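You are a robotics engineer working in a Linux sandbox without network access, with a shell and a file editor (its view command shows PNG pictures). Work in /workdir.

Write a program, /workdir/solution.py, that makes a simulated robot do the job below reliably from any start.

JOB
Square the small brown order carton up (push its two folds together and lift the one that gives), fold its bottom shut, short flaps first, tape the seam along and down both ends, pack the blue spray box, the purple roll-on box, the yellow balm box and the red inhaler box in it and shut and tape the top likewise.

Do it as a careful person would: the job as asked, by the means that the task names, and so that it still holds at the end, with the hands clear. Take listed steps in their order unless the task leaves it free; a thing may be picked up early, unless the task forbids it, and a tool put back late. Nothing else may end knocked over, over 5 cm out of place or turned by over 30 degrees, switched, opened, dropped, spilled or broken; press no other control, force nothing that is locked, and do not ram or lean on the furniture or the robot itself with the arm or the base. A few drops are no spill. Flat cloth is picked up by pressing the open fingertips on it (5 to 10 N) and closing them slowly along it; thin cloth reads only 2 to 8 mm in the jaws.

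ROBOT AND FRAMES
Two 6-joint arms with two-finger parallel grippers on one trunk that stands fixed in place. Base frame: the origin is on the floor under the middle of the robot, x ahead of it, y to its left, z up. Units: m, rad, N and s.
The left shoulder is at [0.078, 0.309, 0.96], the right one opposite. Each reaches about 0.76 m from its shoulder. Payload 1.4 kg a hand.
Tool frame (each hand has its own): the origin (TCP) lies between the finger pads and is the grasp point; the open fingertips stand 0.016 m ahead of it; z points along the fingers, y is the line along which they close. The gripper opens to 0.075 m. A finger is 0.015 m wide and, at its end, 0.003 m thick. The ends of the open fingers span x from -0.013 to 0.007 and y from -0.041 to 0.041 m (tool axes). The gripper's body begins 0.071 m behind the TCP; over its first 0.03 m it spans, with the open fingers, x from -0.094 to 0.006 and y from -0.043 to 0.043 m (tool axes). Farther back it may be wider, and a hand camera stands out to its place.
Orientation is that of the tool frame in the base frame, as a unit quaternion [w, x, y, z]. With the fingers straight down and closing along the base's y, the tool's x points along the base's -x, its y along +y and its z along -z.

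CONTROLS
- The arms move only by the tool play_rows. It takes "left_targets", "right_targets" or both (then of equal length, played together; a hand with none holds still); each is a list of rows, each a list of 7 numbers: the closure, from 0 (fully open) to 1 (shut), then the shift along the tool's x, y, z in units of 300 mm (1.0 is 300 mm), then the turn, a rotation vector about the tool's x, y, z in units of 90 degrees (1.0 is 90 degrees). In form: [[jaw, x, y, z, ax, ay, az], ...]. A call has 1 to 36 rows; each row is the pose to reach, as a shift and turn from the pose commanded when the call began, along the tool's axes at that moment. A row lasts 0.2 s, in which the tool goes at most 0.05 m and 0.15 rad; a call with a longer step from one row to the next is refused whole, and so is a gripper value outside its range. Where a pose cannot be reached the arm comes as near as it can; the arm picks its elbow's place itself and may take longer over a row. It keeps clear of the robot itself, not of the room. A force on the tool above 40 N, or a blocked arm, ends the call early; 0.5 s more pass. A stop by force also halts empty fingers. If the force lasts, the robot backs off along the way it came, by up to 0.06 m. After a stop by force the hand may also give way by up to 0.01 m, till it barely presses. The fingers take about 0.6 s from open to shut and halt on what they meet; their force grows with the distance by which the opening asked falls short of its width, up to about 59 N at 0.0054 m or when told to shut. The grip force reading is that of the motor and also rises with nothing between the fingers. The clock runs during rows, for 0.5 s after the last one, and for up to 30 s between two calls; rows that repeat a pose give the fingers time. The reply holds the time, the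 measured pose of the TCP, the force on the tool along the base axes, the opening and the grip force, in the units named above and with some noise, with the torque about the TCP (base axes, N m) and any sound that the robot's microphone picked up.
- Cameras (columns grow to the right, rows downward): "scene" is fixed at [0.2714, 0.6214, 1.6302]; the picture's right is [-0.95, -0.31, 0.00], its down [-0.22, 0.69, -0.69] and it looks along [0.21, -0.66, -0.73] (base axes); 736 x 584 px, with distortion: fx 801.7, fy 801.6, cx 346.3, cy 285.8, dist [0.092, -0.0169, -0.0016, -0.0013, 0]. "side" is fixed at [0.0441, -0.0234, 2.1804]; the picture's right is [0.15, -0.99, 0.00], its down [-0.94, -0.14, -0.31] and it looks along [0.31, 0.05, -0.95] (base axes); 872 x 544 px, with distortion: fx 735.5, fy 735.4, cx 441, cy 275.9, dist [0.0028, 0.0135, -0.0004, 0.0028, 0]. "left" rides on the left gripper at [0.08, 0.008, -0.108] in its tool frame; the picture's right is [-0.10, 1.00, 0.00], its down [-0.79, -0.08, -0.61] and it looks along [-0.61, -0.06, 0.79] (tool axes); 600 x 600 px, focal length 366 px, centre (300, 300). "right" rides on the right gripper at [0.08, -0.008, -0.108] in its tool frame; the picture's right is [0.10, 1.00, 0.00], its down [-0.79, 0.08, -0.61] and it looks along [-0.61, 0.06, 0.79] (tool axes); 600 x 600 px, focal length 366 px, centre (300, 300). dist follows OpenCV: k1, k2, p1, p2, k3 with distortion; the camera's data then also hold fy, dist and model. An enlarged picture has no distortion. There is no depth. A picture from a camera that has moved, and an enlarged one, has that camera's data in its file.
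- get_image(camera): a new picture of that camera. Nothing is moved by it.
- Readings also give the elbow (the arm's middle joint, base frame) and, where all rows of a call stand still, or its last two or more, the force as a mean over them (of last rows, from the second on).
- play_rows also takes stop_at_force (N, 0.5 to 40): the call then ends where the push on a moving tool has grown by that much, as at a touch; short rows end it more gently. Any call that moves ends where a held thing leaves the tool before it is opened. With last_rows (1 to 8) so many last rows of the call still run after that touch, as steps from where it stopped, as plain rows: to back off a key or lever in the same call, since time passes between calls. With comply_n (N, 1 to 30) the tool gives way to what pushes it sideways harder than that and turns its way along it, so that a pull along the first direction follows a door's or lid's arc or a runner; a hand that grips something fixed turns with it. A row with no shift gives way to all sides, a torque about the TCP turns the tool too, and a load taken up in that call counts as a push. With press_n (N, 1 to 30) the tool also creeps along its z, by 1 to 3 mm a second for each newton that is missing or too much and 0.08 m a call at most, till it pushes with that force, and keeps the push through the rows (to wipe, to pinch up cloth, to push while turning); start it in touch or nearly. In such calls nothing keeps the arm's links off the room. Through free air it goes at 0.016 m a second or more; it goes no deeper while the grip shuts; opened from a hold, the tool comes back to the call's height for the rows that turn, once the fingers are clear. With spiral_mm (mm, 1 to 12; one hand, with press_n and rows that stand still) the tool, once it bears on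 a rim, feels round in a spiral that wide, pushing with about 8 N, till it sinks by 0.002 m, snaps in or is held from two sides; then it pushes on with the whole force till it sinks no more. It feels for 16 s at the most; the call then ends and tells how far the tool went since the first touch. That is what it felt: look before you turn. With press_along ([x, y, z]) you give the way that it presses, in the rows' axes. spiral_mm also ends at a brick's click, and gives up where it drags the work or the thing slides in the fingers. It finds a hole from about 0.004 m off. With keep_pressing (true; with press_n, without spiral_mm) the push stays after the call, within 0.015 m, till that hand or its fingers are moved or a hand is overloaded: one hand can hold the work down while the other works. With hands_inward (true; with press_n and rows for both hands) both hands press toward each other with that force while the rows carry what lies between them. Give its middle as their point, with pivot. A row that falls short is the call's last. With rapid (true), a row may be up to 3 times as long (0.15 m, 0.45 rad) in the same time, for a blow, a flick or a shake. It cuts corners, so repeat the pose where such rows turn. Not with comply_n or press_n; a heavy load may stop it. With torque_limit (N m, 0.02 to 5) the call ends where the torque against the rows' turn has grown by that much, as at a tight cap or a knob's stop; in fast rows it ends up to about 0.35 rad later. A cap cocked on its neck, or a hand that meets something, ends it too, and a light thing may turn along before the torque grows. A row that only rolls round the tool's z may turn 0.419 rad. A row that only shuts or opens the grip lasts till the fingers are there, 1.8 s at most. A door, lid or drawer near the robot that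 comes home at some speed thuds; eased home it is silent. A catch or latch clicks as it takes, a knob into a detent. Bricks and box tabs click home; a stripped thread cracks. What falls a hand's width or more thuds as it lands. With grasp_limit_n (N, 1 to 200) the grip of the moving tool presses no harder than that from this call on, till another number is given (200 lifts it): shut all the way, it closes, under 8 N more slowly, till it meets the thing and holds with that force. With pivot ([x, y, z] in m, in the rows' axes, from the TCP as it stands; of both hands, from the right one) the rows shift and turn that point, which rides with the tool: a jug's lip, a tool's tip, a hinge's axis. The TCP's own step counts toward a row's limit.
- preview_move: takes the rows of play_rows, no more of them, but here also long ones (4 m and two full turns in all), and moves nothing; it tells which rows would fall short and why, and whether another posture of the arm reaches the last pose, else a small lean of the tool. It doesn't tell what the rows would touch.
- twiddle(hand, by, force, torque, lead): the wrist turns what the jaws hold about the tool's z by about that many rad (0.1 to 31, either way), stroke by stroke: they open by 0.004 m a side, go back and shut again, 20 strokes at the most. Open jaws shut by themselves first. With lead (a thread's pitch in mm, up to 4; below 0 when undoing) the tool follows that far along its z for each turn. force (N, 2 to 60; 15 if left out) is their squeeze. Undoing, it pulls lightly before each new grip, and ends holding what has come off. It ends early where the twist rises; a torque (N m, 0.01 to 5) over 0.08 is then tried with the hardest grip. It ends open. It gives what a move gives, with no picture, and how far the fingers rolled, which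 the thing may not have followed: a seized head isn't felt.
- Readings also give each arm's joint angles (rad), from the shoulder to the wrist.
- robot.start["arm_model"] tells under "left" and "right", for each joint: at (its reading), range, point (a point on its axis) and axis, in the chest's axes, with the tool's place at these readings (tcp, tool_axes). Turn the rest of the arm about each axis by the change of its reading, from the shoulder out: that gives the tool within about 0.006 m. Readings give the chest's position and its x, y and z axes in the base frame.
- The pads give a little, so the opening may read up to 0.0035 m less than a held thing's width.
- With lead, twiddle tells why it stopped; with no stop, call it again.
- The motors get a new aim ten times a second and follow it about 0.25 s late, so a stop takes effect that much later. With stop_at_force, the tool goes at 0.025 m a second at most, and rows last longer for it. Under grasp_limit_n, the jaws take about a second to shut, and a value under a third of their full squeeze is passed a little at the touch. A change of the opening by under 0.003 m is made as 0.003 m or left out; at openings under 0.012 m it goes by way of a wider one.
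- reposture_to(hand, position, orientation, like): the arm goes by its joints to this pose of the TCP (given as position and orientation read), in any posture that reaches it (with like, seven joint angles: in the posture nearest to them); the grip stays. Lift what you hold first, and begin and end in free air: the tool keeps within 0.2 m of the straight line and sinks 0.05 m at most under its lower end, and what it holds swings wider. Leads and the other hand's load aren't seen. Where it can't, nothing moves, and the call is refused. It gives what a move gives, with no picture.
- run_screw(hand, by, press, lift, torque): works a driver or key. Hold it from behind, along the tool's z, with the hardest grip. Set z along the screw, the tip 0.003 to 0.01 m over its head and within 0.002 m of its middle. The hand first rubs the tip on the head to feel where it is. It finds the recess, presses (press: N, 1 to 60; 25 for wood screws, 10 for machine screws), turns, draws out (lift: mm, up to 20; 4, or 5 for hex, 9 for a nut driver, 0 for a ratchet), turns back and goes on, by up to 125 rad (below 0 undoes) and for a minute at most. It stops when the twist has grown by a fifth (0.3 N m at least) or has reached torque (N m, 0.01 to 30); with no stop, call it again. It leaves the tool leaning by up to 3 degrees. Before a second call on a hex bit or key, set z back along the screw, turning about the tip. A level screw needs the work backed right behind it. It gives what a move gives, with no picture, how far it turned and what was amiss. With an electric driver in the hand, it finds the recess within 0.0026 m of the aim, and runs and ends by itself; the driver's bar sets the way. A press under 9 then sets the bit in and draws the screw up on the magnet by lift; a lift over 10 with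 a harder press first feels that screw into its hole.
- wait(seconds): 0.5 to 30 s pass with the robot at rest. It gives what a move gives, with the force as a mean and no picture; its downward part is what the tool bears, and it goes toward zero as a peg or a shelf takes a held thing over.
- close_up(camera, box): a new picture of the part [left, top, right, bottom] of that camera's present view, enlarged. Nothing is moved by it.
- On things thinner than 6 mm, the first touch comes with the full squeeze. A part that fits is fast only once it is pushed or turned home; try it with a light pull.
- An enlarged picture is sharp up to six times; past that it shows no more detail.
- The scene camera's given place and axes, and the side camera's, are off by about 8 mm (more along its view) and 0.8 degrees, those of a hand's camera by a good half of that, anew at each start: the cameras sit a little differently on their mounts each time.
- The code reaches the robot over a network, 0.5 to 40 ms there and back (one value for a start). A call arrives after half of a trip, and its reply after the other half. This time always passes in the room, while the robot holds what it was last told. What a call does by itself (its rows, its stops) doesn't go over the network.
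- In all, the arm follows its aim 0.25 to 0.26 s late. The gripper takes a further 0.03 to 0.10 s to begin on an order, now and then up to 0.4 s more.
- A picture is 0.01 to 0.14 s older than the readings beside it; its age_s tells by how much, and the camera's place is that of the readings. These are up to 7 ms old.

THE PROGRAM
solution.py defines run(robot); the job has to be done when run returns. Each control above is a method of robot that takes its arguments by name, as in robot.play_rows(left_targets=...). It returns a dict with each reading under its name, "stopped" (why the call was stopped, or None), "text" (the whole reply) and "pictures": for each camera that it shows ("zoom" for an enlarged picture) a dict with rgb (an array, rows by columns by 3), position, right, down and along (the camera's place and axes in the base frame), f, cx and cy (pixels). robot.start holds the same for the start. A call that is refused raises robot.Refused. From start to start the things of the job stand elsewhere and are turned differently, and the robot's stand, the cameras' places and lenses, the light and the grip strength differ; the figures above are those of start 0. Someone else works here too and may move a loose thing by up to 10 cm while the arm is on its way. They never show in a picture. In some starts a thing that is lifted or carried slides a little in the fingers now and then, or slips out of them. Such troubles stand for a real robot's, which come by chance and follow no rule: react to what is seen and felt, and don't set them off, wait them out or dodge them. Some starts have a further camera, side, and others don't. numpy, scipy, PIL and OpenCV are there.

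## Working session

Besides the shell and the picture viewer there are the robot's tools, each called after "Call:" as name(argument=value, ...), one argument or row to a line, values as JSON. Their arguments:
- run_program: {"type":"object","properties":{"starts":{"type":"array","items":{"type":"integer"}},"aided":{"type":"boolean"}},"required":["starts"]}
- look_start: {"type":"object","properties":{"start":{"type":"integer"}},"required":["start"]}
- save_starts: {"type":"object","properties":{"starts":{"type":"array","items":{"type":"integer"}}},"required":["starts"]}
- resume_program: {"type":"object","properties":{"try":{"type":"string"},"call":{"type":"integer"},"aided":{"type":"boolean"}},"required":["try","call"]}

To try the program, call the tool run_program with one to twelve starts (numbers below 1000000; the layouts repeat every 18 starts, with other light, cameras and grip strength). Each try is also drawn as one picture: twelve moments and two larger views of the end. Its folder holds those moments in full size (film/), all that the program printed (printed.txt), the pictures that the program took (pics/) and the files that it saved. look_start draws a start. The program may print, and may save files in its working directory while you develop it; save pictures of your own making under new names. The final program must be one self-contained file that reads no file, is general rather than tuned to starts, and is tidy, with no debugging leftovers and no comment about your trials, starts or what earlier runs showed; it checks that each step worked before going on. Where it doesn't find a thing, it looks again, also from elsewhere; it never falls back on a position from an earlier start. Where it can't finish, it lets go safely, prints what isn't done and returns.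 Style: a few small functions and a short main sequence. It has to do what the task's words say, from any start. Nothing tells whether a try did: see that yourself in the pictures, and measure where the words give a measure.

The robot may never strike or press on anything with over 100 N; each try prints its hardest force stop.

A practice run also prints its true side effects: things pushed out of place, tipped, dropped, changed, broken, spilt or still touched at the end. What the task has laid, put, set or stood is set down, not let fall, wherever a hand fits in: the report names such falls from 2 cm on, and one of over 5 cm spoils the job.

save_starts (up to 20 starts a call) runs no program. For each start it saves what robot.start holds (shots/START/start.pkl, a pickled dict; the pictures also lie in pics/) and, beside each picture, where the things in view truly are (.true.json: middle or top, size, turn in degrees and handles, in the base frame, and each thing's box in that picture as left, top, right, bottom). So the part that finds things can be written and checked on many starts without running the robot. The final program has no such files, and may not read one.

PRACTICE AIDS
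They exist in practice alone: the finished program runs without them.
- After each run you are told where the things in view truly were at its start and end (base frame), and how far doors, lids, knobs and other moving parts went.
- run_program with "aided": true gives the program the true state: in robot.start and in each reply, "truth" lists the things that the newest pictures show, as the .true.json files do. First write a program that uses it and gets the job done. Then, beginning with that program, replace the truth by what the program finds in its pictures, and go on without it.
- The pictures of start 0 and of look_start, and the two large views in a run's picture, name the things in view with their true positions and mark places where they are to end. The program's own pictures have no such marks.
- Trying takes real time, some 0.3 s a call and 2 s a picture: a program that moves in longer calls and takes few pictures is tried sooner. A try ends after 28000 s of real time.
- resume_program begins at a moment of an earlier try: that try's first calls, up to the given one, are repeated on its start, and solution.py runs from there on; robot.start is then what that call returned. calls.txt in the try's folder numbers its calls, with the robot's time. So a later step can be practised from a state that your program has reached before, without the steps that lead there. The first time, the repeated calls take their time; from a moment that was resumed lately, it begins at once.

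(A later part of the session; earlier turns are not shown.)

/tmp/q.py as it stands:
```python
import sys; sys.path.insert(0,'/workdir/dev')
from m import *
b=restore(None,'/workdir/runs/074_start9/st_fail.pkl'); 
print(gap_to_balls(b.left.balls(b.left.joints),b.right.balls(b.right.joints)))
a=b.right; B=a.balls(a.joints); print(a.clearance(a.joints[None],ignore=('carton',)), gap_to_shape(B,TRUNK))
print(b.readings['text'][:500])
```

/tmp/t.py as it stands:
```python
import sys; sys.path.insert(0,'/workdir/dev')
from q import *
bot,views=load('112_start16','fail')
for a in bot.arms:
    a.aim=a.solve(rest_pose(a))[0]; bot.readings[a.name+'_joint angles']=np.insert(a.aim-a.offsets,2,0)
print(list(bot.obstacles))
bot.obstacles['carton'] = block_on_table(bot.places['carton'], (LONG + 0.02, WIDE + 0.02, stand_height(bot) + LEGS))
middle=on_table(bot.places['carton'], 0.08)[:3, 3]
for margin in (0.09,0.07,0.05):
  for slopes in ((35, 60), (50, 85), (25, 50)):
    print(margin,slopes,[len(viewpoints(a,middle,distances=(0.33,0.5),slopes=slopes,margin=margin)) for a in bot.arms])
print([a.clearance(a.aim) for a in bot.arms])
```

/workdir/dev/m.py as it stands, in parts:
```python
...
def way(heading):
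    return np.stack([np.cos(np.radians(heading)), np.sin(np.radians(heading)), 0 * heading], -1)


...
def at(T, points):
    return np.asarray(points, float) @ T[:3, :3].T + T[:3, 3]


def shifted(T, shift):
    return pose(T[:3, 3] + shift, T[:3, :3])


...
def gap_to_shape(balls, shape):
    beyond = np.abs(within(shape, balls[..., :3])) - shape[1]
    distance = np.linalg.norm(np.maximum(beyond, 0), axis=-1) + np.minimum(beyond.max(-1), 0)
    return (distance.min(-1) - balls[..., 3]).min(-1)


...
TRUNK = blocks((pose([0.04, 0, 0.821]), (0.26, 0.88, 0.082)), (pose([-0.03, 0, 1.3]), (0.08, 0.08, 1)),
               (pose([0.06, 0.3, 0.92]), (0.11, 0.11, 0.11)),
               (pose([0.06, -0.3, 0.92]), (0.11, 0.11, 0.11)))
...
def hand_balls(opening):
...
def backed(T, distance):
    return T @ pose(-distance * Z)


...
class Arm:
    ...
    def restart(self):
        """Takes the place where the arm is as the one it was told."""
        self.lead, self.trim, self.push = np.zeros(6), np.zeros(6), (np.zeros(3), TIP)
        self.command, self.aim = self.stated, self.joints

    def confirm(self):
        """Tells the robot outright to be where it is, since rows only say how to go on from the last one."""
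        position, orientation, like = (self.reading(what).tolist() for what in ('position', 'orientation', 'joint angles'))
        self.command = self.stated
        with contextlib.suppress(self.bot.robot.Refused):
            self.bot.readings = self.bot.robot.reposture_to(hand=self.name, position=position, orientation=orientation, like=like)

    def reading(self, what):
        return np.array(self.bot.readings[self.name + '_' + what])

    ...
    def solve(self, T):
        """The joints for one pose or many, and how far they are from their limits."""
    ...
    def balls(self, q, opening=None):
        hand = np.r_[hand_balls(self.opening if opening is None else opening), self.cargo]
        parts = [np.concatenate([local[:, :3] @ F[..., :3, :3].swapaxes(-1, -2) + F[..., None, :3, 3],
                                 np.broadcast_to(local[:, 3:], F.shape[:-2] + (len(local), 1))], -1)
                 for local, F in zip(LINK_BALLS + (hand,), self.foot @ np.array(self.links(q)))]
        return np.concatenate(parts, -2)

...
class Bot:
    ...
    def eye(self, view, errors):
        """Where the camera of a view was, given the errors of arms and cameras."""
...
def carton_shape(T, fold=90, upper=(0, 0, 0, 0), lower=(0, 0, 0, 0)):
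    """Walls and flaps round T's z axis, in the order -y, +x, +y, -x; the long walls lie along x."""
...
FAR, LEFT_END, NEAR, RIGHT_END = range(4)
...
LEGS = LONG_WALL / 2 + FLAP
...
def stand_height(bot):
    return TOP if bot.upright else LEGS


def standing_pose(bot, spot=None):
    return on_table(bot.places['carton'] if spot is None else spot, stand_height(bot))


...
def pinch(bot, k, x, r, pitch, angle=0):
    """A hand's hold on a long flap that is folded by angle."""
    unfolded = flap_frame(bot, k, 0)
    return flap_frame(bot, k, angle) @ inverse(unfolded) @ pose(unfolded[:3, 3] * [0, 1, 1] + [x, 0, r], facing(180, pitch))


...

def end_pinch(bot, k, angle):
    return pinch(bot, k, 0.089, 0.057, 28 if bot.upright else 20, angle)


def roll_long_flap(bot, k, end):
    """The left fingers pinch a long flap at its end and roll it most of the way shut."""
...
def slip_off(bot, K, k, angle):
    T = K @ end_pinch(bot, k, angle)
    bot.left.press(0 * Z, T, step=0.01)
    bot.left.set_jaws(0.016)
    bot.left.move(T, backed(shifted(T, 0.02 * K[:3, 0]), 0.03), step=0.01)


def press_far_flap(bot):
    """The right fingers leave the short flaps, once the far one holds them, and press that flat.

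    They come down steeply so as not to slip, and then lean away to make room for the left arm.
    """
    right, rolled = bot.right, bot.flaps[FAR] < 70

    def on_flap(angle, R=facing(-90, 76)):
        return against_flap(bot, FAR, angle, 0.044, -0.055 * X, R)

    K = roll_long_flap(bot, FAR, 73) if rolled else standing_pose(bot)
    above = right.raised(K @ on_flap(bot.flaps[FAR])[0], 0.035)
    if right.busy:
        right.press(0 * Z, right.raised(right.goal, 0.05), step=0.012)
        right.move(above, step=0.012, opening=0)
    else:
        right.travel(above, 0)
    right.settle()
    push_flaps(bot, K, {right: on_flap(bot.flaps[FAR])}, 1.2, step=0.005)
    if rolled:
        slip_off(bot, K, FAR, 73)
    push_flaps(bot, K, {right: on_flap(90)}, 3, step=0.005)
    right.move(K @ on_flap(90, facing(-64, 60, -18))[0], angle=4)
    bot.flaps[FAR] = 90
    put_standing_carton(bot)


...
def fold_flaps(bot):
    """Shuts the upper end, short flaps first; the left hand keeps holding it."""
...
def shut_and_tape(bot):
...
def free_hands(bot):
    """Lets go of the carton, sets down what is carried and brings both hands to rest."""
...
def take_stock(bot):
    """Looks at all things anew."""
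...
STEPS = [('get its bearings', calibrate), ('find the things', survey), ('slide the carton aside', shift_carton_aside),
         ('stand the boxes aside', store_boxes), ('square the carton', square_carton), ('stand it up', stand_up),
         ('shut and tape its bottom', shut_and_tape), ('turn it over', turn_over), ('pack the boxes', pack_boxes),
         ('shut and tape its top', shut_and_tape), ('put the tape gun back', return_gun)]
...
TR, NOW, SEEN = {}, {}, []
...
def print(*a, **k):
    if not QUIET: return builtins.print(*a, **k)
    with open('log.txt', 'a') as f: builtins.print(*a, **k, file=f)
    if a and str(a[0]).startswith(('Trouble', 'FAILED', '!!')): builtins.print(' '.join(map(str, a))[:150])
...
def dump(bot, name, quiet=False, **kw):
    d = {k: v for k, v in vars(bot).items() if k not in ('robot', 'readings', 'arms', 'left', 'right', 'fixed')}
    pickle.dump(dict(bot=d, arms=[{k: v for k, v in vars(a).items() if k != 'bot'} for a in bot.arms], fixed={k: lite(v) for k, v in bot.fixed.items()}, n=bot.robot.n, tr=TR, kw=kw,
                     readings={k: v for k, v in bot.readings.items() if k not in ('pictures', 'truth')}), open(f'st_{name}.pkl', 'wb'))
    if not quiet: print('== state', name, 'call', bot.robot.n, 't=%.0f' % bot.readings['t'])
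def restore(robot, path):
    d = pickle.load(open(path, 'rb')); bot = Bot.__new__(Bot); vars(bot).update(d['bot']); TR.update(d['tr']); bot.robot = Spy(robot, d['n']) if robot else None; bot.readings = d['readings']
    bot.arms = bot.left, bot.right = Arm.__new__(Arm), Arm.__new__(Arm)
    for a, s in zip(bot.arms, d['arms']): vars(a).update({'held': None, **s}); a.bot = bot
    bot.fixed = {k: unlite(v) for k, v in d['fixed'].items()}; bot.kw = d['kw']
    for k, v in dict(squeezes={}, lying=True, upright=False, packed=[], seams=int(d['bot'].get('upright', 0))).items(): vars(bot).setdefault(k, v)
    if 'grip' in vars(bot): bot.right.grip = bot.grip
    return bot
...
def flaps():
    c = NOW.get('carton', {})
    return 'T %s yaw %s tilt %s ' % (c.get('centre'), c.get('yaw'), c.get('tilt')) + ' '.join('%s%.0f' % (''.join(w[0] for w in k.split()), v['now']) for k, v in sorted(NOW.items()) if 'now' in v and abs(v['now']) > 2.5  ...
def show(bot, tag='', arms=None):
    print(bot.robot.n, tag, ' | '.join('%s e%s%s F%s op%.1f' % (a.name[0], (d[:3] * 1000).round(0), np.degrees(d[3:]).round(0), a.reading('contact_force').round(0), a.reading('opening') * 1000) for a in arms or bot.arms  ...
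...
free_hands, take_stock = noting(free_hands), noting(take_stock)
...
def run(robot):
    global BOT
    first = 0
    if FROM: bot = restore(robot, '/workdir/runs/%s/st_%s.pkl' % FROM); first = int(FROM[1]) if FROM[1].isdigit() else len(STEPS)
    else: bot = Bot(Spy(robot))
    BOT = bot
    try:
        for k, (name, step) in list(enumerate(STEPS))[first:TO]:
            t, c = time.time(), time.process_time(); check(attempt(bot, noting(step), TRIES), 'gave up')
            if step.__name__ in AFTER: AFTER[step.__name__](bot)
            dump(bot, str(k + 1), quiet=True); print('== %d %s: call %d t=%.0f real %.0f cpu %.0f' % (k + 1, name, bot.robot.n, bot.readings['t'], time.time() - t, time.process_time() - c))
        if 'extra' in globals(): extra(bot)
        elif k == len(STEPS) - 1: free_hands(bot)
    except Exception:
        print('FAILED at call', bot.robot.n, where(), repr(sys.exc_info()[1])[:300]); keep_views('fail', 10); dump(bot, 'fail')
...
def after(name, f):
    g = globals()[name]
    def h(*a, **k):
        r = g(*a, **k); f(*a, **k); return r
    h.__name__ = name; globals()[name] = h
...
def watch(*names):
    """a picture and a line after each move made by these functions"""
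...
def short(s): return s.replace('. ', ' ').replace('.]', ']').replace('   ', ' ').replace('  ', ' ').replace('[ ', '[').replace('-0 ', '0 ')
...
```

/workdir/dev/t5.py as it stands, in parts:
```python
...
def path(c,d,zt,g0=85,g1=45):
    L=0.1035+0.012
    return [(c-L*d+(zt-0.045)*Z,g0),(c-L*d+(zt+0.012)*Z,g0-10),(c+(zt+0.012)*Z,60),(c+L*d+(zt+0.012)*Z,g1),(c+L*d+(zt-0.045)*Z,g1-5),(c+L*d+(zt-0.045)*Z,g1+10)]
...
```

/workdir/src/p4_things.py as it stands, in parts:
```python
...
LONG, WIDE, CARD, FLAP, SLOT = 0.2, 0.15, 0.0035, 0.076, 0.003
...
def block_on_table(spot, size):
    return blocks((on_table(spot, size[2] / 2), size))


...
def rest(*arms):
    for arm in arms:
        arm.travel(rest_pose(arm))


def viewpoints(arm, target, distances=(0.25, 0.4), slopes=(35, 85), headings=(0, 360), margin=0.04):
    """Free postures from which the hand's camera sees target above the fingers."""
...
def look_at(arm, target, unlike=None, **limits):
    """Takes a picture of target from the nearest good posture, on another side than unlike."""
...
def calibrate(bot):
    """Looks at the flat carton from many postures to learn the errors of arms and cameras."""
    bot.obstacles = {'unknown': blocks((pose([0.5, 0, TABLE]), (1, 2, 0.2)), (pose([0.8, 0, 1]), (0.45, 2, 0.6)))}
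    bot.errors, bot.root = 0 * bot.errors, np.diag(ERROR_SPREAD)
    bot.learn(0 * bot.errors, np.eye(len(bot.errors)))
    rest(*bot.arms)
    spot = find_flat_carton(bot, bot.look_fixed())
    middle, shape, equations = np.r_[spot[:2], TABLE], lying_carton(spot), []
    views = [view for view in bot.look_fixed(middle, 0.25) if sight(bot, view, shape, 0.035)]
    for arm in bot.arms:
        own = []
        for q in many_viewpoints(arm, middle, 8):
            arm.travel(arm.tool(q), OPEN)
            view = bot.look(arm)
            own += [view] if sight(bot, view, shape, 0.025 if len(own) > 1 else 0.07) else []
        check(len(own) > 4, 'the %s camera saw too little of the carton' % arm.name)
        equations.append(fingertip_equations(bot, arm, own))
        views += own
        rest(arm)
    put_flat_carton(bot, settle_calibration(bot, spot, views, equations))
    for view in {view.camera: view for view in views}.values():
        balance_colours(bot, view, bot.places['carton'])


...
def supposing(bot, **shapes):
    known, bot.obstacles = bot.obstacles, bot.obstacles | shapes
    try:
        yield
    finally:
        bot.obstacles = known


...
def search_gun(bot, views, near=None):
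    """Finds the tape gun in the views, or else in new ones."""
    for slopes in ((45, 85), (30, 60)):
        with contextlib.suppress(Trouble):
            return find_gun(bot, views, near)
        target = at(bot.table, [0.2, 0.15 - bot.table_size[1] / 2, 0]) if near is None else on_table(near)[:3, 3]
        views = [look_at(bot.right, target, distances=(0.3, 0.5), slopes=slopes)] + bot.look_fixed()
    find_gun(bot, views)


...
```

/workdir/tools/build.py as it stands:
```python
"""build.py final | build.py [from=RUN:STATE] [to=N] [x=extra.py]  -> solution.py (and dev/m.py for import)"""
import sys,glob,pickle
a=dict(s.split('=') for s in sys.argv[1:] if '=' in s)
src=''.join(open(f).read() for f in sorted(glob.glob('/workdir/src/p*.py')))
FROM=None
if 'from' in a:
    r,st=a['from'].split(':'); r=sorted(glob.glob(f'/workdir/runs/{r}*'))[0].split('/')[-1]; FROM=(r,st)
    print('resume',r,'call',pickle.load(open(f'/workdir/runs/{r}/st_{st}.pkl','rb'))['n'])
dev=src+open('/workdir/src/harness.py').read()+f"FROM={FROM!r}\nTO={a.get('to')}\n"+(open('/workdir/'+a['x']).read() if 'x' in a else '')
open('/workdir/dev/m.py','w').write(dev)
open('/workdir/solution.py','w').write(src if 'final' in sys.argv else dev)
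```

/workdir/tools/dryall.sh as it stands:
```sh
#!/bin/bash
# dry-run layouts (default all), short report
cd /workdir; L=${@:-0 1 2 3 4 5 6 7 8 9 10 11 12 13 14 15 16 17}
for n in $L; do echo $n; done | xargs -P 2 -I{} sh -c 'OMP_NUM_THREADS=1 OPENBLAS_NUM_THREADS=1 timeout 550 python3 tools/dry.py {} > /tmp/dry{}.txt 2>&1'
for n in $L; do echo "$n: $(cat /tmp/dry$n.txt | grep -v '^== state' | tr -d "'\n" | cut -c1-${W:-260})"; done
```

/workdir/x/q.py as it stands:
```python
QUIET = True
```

```bash
cd /workdir; grep -n "margin=" src/p*.py | cut -c1-170; sed -n '/^def supposing/,/^def find_gun/p' src/p4_things.py; cat > /tmp/e.py <<'EOF'
import sys; sys.path.insert(0,'tools'); from ed import *
sub(p6,'''        with contextlib.suppress(Trouble):
            views.append(look_at(arm, middle, distances=(0.33, 0.5), slopes=slopes, margin=0.09))
        rest(arm)
''','''        with contextlib.suppress(Trouble), supposing(bot, carton=block_on_table(bot.places['carton'], (0.34, 0.34, height))):
            views.append(look_at(arm, middle, distances=(0.33, 0.55), slopes=slopes, margin=0.03))
        rest(arm)
''')
sub(p6,'''    rest(*bot.arms)
    for arm in bot.arms:
        with contextlib''','''    height = WIDE + 0.03 if bot.lying else stand_height(bot) + LEGS
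    rest(*bot.arms)
    for arm in bot.arms:
        with contextlib''')
EOF
python3 /tmp/e.py; cat >> /tmp/t.py <<'EOF'
for up,ly in ((1,0),(0,0),(0,1)):
  bot.upright=up; bot.obstacles['carton']=block_on_table(bot.places['carton'], (0.34, 0.34, WIDE+0.03 if ly else stand_height(bot)+LEGS))
  print(up,ly,[[len(viewpoints(a,middle,distances=(0.33,0.55),slopes=slopes,margin=0.03)) for a in bot.arms] for slopes in ((35, 60), (50, 85), (25, 50))])
EOF
python3 /tmp/t.py | tail -3
cat > x/c.py <<'EOF'
def extra(bot):
    free_hands(bot); take_stock(bot); dump(bot,'a')
    watch('press_far_flap','press_near_flap')
    shut_and_tape(bot)
EOF
python3 tools/build.py from=112_start16:c1083 x=x/c.py
```

```text
src/p2_arm.py:277:def route(clearance, start, goal, margin=0.025):
src/p4_things.py:92:def viewpoints(arm, target, distances=(0.25, 0.4), slopes=(35, 85), headings=(0, 360), margin=0.04):
src/p5_boxes.py:354:def carry_to_any(bot, arm, colour, goals, then=None, margin=0.025):
src/p5_boxes.py:389:        yield carry_box, carry_to_any(bot, bot.right, colour, slots, margin=0.028)
src/p5_boxes.py:394:        yield carry_box, carry_to_any(bot, bot.right, colour, anywhere, margin=0.022)
src/p6_square.py:47:            views.append(look_at(arm, middle, distances=(0.33, 0.5), slopes=slopes, margin=0.09))
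src/p8b_pack.py:70:    move = carry_to_any(bot, bot.right, colour, goals[np.argsort(-merit)[:40]], margin=0.015)
src/p8b_pack.py:107:            view = look_at(bot.right, at(K, TOP * Z), view, distances=(0.2, 0.4), slopes=(65, 89), margin=0.025)
def supposing(bot, **shapes):
    known, bot.obstacles = bot.obstacles, bot.obstacles | shapes
    try:
        yield
    finally:
        bot.obstacles = known


def find_gun(bot, views, near=None):
1 0 [[286, 218], [150, 352], [253, 105]]
0 0 [[152, 41], [71, 138], [157, 15]]
0 1 [[288, 225], [150, 353], [256, 107]]
resume 112_start16 call 1083
```

Call:
resume_program(
  try="112_start16",
  call=1083,
  aided=true,
)

```text
start 16: the program ran to its end; ended at 1607 s after 38 calls; force stops 0; side effects: none; picture: runs/113_start16/film.png
truly, at the start (base frame, m): small brown order carton middle [0.402, -0.193, 0.742], turned -59.0 degrees; blue spray box middle [0.403, 0.229, 0.757], turned 178.0 degrees; small brown order carton inside top [0.362, -0.217, 0.818], turned -59.0 degrees; purple roll-on box middle [0.448, 0.133, 0.781], turned 2.0 degrees; yellow balm box middle [0.383, 0.072, 0.781], turned 5.0 degrees; red inhaler box middle [0.389, -0.009, 0.781], turned -2.0 degrees; small brown order carton left bottom flap middle [0.314, -0.216, 0.748], turned to 0.0 degrees (shut 90.0, open 0.0); small brown order carton front bottom flap middle [0.324, -0.24, 0.742], turned to 0.0 degrees (shut 90.0, open 0.0); small brown order carton left wall middle [0.389, -0.172, 0.748], turned to 2.0 degrees (shut 90.0, open 0.0); small brown order carton back bottom flap middle [0.4, -0.369, 0.751], turned to 0.0 degrees (shut 90.0, open 0.0); small brown order carton left top flap middle [0.465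, -0.127, 0.748], turned to 0.0 degrees (shut 90.0, open 0.0); small brown order carton back wall middle [0.479, -0.322, 0.751], turned to 178.0 degrees (shut 90.0, open 0.0); small brown order carton front top flap middle [0.481, -0.147, 0.742], turned to 0.0 degrees (shut 90.0, open 0.0); small brown order carton right bottom flap middle [0.416, -0.388, 0.744], turned to -0.0 degrees (shut 90.0, open 0.0); small brown order carton back top flap middle [0.557, -0.276, 0.751], turned to 0.0 degrees (shut 90.0, open 0.0); brown gift tray middle [0.55, 0.45, 0.755], turned -90.0 degrees
truly, at the end (base frame, m): small brown order carton middle [0.601, -0.198, 0.795], turned -53.0 degrees; blue spray box middle [0.559, -0.267, 0.788], turned 37.0 degrees; red inhaler box middle [0.522, -0.221, 0.788], turned 38.0 degrees; small brown order carton back wall middle [0.479, -0.291, 0.795], turned to 90.1 degrees (shut 90.0, open 0.0); small brown order carton back top flap middle [0.501, -0.274, 0.874], turned to 46.9 degrees (shut 90.0, open 0.0); small brown order carton back bottom flap middle [0.509, -0.268, 0.742], turned to 90.0 degrees (shut 90.0, open 0.0); small brown order carton right top flap middle [0.578, -0.295, 0.846], turned to 86.8 degrees (shut 90.0, open 0.0); small brown order carton left top flap middle [0.501, -0.194, 0.846], turned to 86.9 degrees (shut 90.0, open 0.0); small brown order carton right wall middle [0.602, -0.326, 0.795], turned to 89.9 degrees (shut 90.0, open 0.0); small brown order carton left wall middle [0.478, -0.164, 0.795], turned to 89.9 degrees (shut 90.0, open 0.0); small brown order carton front top flap middle [0.578, -0.216, 0.873], turned to 49.0 degrees (shut 90.0, open 0.0); red tape gun middle [0.403, -0.573, 0.769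], turned 24.0 degrees
truly, parts that move: small brown order carton left bottom flap turns from 90 (shut) to 0 (open) degrees: 0 at the start, 0 to 109.1 on the way, 89.7 at the end; small brown order carton front bottom flap turns from 90 (shut) to 0 (open) degrees: 0 at the start, -0.4 to 90.3 on the way, 90 at the end; small brown order carton left wall turns from 90 (shut) to 0 (open) degrees: 2 at the start, 2 to 91.1 on the way, 89.9 at the end; small brown order carton back bottom flap turns from 90 (shut) to 0 (open) degrees: 0 at the start, -1.4 to 90.3 on the way, 90 at the end; small brown order carton left top flap turns from 90 (shut) to 0 (open) degrees: 0 at the start, 0 to 100.3 on the way, 86.9 at the end; small brown order carton back wall turns from 90 (shut) to 0 (open) degrees: 178 at the start, 88.9 to 178 on the way, 90.1 at the end; small brown order carton front top flap turns from 90 (shut) to 0 (open) degrees: 0 at the start, -2.1 to 90.3 on the way, 49 at the end; small brown order carton right bottom flap turns from 90 (shut) to 0 (open) degrees: -0 at the start, -0 to 98.3 on the way, 89.7 at the end
  1103 found carton [  0.506  -0.199 110.348]  fold 90 [49. 87. 45. 85.] T [0.58, -0.176, 0.795] yaw -70.0 tilt 90 
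  1105 gun at [ 0.401 -0.57  24.401] err [-2.  3.  0.]
== state a call 1105 t=1574
FAILED at call 1121 run:2648 extra:2779 shut_and_tape:2362 fold_flaps:2139 shove_carton:1986 track_carton:1870 Trouble('the carton is not as it should be')
== state fail call 1121 t=1606
```

```bash
cd /workdir; cat > /tmp/e.py <<'EOF'
import sys; sys.path.insert(0,'tools'); from ed import *
sub(H,'''    BOT = bot
''','''    BOT = bot
    if FROM:
        off = [np.linalg.norm(a.reading('position') - robot.start[a.name + '_position']) for a in bot.arms]
        if max(off) > 0.002:
            print('!! replay diverged', np.round(off, 3)); bot.readings = robot.start
            for a in bot.arms: a.restart(); a.confirm()
''')
EOF
python3 /tmp/e.py; python3 tools/build.py from=112_start16:c1083 x=x/c.py
```

```text
resume 112_start16 call 1083
```

Call:
resume_program(
  try="112_start16",
  call=1083,
  aided=true,
)

```text
start 16: the program ran to its end; ended at 1648 s after 74 calls; force stops 0; side effects: order carton front top is still touched; picture: runs/114_start16/film.png
truly, at the start (base frame, m): small brown order carton middle [0.402, -0.193, 0.742], turned -59.0 degrees; blue spray box middle [0.403, 0.229, 0.757], turned 178.0 degrees; small brown order carton inside top [0.362, -0.217, 0.818], turned -59.0 degrees; purple roll-on box middle [0.448, 0.133, 0.781], turned 2.0 degrees; yellow balm box middle [0.383, 0.072, 0.781], turned 5.0 degrees; red inhaler box middle [0.389, -0.009, 0.781], turned -2.0 degrees; small brown order carton left bottom flap middle [0.314, -0.216, 0.748], turned to 0.0 degrees (shut 90.0, open 0.0); small brown order carton front bottom flap middle [0.324, -0.24, 0.742], turned to 0.0 degrees (shut 90.0, open 0.0);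 small brown order carton left wall middle [0.389, -0.172, 0.748], turned to 2.0 degrees (shut 90.0, open 0.0); small brown order carton back bottom flap middle [0.4, -0.369, 0.751], turned to 0.0 degrees (shut 90.0, open 0.0); small brown order carton left top flap middle [0.465, -0.127, 0.748], turned to 0.0 degrees (shut 90.0, open 0.0); small brown order carton back wall middle [0.479, -0.322, 0.751], turned to 178.0 degrees (shut 90.0, open 0.0); small brown order carton front top flap middle [0.481, -0.147, 0.742], turned to 0.0 degrees (shut 90.0, open 0.0); small brown order carton right bottom flap middle [0.416, -0.388, 0.744], turned to -0.0 degrees (shut 90.0, open 0.0); small brown order carton back top flap middle [0.557, -0.276, 0.751], turned to 0.0 degrees (shut 90.0, open 0.0); brown gift tray middle [0.55, 0.45, 0.755], turned -90.0 degrees
truly, at the end (base frame, m): small brown order carton middle [0.352, -0.088, 0.795], turned -31.0 degrees; blue spray box middle [0.335, -0.172, 0.788], turned 58.0 degrees; small brown order carton inside top [0.312, -0.153, 0.748], turned -31.0 degrees; yellow balm box middle [0.25, -0.125, 0.788], turned 58.0 degrees; red inhaler box middle [0.298, -0.148, 0.787], turned 58.0 degrees; small brown order carton right wall middle [0.399, -0.207, 0.795], turned to 90.1 degrees (shut 90.0, open 0.0); small brown order carton front top flap middle [0.336, -0.114, 0.871], turned to 53.3 degrees (shut 90.0, open 0.0); small brown order carton right top flap middle [0.366, -0.187, 0.846], turned to 87.3 degrees (shut 90.0, open 0.0); small brown order carton back top flap middle [0.286, -0.195, 0.875], turned to 45.9 degrees (shut 90.0, open 0.0); small brown order carton left top flap middle [0.258, -0.12, 0.846],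 turned to 87.1 degrees (shut 90.0, open 0.0); small brown order carton back wall middle [0.272, -0.219, 0.795], turned to 89.9 degrees (shut 90.0, open 0.0); small brown order carton back bottom flap middle [0.292, -0.186, 0.742], turned to 90.0 degrees (shut 90.0, open 0.0); small brown order carton left wall middle [0.225, -0.1, 0.795], turned to 90.1 degrees (shut 90.0, open 0.0); red tape gun middle [0.403, -0.573, 0.769], turned 24.0 degrees; carton leaflet middle [0.694, 0.065, 0.873], turned -90.0 degrees
truly, parts that move: small brown order carton left bottom flap turns from 90 (shut) to 0 (open) degrees: 0 at the start, 0 to 89.7 on the way, 89.7 at the end; small brown order carton front bottom flap turns from 90 (shut) to 0 (open) degrees: 0 at the start, 0 to 0 on the way, 0 at the end; small brown order carton left wall turns from 90 (shut) to 0 (open) degrees: 2 at the start, 2 to 90.2 on the way, 90.1 at the end; small brown order carton back bottom flap turns from 90 (shut) to 0 (open) degrees: 0 at the start, 0 to 90 on the way, 90 at the end; small brown order carton left top flap turns from 90 (shut) to 0 (open) degrees: 0 at the start, 0 to 89.2 on the way, 87.1 at the end; small brown order carton back wall turns from 90 (shut) to 0 (open) degrees: 178 at the start, 89.8 to 178 on the way, 89.9 at the end; small brown order carton front top flap turns from 90 (shut) to 0 (open) degrees: 0 at the start, 0 to 65.4 on the way, 53.3 at the end; small brown order carton right bottom flap turns from 90 (shut) to 0 (open) degrees: -0 at the start, -0 to -0 on the way, -0 at the end
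!! replay diverged [0.054 0.039]
  1103 found carton [  0.503  -0.199 111.867]  fold 90 [48. 87. 45. 86.] T [0.576, -0.175, 0.795] yaw -68.0 tilt 90 
  1105 gun at [ 0.401 -0.57  24.412] err [-2.  3.  0.]
== state a call 1105 t=1574
  1121 carton [  0.434  -0.175 125.894] fold 90 [48. 87. 46. 86.] err [-2.  4. -0.]  90 bbf90 btf47 ftf49 ltf87 lw90 rtf87 rw90 q 0.93 [98, 73, 87, 172]
  1125 carton [  0.433  -0.175 126.003] fold 90 [48. 87. 46. 86.] err [-2.  4.  0.]  90 btf47 ftf49 lbf90 ltf87 lw90 rtf87 rw90 q 0.93 [108, 97, 179]
1127 press_far_fl_2094 l[-5  2 -10] c[-5 1 -0] 90 bbf90 btf47 ftf49 lbf90 ltf87 lw90 rtf87 rw90
1131 press_far_fl_2094 l[0 0 7] c[-5 1 -0] 90 bbf90 btf47 ftf49 lbf90 ltf87 lw90 rtf87 rw90
1134 press_far_fl_2094 l[0 2 4] c[-5 1 -0] 90 bbf90 btf46 ftf47 lbf90 ltf87 lw90 rtf87 rw90
1136 press_far_fl_2094 l[-17 23 40] c[-25 16 -4] 103 btf47 ftf51 lbf90 ltf87 lw90 rtf87 rw90
1142 press_far_fl_2102 l[0 12 37] r[-42 -14 25] c[-13 -3  5] 100 bbf90 btf47 ftf52 lbf90 ltf87 lw90 rtf87 rw90
1144 press_far_fl_2104 l[0 12 38] r[-42 -15 25] c[-13 -3  5] 100 bbf90 btf47 ftf51 lbf90 ltf87 lw90 rtf87 rw90
1147 press_far_fl_2104 l[-2 2 3] r[32 12 -13] c[64 33 7] 90 bbf90 btf79 ftf60 lbf90 ltf89 lw90 rtf89 rw90
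1149 press_far_fl_2105 r[36 13 -8] c[67 34 7] 90 bbf90 btf81 ftf65 lbf90 ltf89 lw90 rtf89 rw90
1151 press_far_fl_2106 r[31 13 -12] c[67 34 7] 90 bbf90 btf80 ftf61 lbf90 ltf89 lw90 rtf89 rw90
FAILED at call 1155 run:2653 extra:2784 shut_and_tape:2362 fold_flaps:2144 press_near_flap:2125 approach:1879 track_carton:1870 Trouble('the carton is not as it should be')
== state fail call 1155 t=1648
```

```bash
cd /workdir; cat > /tmp/t.py <<'EOF'
import sys; sys.path.insert(0,'/workdir/dev')
from q import *
bot=restore(None,'/workdir/runs/114_start16/st_a.pkl'); bot.fold=90
hb=hand_balls(0.003)
for pitch,x,r in ((20,0.089,.057),(28,0.089,.057),(28,0.097,.057),(28,0.101,.057),(24,0.097,.057),(20,0.097,.057),(28,0.097,.064)):
    out=[]
    for near in (35,50,60):
        S=carton_shape(np.eye(4),90,(0,87,near,87)); nf=(S[0][7:8],S[1][7:8])
        g=[]
        for a in (50,58,65,73):
            T=pinch(bot,FAR,x,r,pitch,a); b=np.c_[at(T,hb[:,:3]),hb[:,3]]; g.append(gap_to_shape(b,nf))
        out.append((np.array(g)*1000).round(0))
    print(pitch,x,r,*out)
EOF
python3 /tmp/t.py
```

```text
20 0.089 0.057 [8. 2. 2. 1.] [ 8. -2. -5. -5.] [13.  0. -6. -5.]
28 0.089 0.057 [  5.  -3.  -6. -10.] [ 8. -3. -9. -9.] [ 13.  -0.  -6. -10.]
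28 0.097 0.057 [ 7.  1. -0. -2.] [ 9. -2. -5. -5.] [13. -0. -6. -5.]
28 0.101 0.057 [9. 3. 3. 2.] [10.  1. -1. -1.] [13.  1. -3. -3.]
24 0.097 0.057 [9. 4. 4. 4.] [10.  1. -1. -1.] [13.  0. -5. -4.]
20 0.097 0.057 [12.  7.  7.  9.] [12.  4.  3.  3.] [14.  2. -2. -2.]
28 0.097 0.064 [ 6. -4. -4. -2.] [10. -2. -2. -5.] [14.  1. -7. -8.]
```

```bash
cd /workdir; cat > /tmp/t.py <<'EOF'
import sys; sys.path.insert(0,'/workdir/dev')
from q import *
bot=restore(None,'/workdir/runs/109_start6/st_6.pkl'); bot.upright=True
L=bot.left
for pitch,end in ((28,73),(24,73),(24,66),(22,66),(20,66),(20,73)):
  out=[]
  for spot in ((0.415,-0.17,131),(0.39,-0.15,131),(0.43,-0.175,126),(0.46,-0.183,134)):
    bot.places['carton']=np.array(spot); K=standing_pose(bot); bot.fold=90
    T=K@pinch(bot,FAR,0.098,0.057,pitch,end); P=[T,backed(shifted(T,0.02*K[:3,0]),0.03),backed(K@pinch(bot,FAR,0.098,0.057,pitch,50),0.055)]
    q,room=L.solve(P);b=L.balls(q,0.016)
    out.append('%s %s'%((gap_to_shape(b,TRUNK)*1000).round(0),room.round(2)))
  print(pitch,end,short(' | '.join(out)))
EOF
python3 /tmp/t.py
```

```text
28 73 [4 1 54] [0.36 0.29 0.69] | [1 1 41] [0.3 0.25 0.58] | [17 5 54] [0.31 0.21 0.67] | [26 7 50] [0.47 0.39 0.85]
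24 73 [2 -2 53] [0.27 0.18 0.62] | [-2 -2 43] [0.19 0.12 0.5 ] | [12 2 53] [0.23 0.12 0.57] | [21 4 49] [0.38 0.28 0.7 ]
24 66 [22 18 53] [0.39 0.32 0.62] | [17 17 43] [0.33 0.27 0.5 ] | [35 24 53] [0.35 0.25 0.57] | [37 26 49] [0.49 0.41 0.7 ]
22 66 [21 16 53] [0.34 0.26 0.56] | [15 15 42] [0.27 0.2 0.47] | [32 22 53] [0.31 0.2 0.5 ] | [36 24 49] [0.44 0.36 0.62]
20 66 [19 15 52] [0.29 0.2 0.48] | [13 13 41] [0.22 0.13 0.44] | [29 20 52] [0.26 0.15 0.44] | [36 22 49] [0.39 0.3 0.55]
20 73 [1 -4 52] [0.18 0.07 0.48] | [-5 -5 41] [0.1 0 0.44] | [9 0 52] [0.16 0.03 0.44] | [18 2 49] [0.3 0.19 0.55]
```

```bash
cd /workdir; cat > /tmp/e.py <<'EOF'
import sys; sys.path.insert(0,'tools'); from ed import *
sub(p7,'''def end_pinch(bot, k, angle):
''','''def end_pinch(bot, k, angle):
    """A hold on a long flap's end; a shallower one if the other long flap has sprung into the way."""
    if k == FAR and bot.flaps[NEAR] > 20:
        return pinch(bot, k, 0.097, 0.057, 20, angle)
''')
sub(p7,"right, rolled = bot.right, bot.flaps[FAR] < 70","right, rolled, handed = bot.right, bot.flaps[FAR] < 65, 68 if bot.upright else 73")
sub(p7,"roll_long_flap(bot, FAR, 73)","roll_long_flap(bot, FAR, handed)")
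sub(p7,"slip_off(bot, K, FAR, 73)","slip_off(bot, K, FAR, handed)")
EOF
python3 /tmp/e.py; cat > x/c.py <<'EOF'
QUIET=True
DONE=set(); FIRST=[]
after('calibrate', lambda bot: FIRST.append(TR['carton']['centre'][:2])); STEPS[0]=('cal',calibrate)
def test(bot):
    if bot.seams==1 and not DONE and np.allclose(FIRST[0],[0.402,-0.193],atol=0.003):
        DONE.add(1)
        fold_flaps(bot); show(bot,'folded'); free_hands(bot); take_stock(bot)
    shut_and_tape(bot)
STEPS[9]=('test',test)
EOF
python3 tools/build.py; W=300 tools/dryall.sh 8 16; python3 tools/build.py x=x/c.py
```

```text
8: t=1571 calls=649 hands/play:1382=-5 gunR/pick_gun:2192=-1 gunR/pick_gun^:2192=-1 trunkL/fold_short_flaps^:2048=1 redR/feel_table:1723=4 redR/push_folds:1744=4
16: t=1470 calls=606 
```

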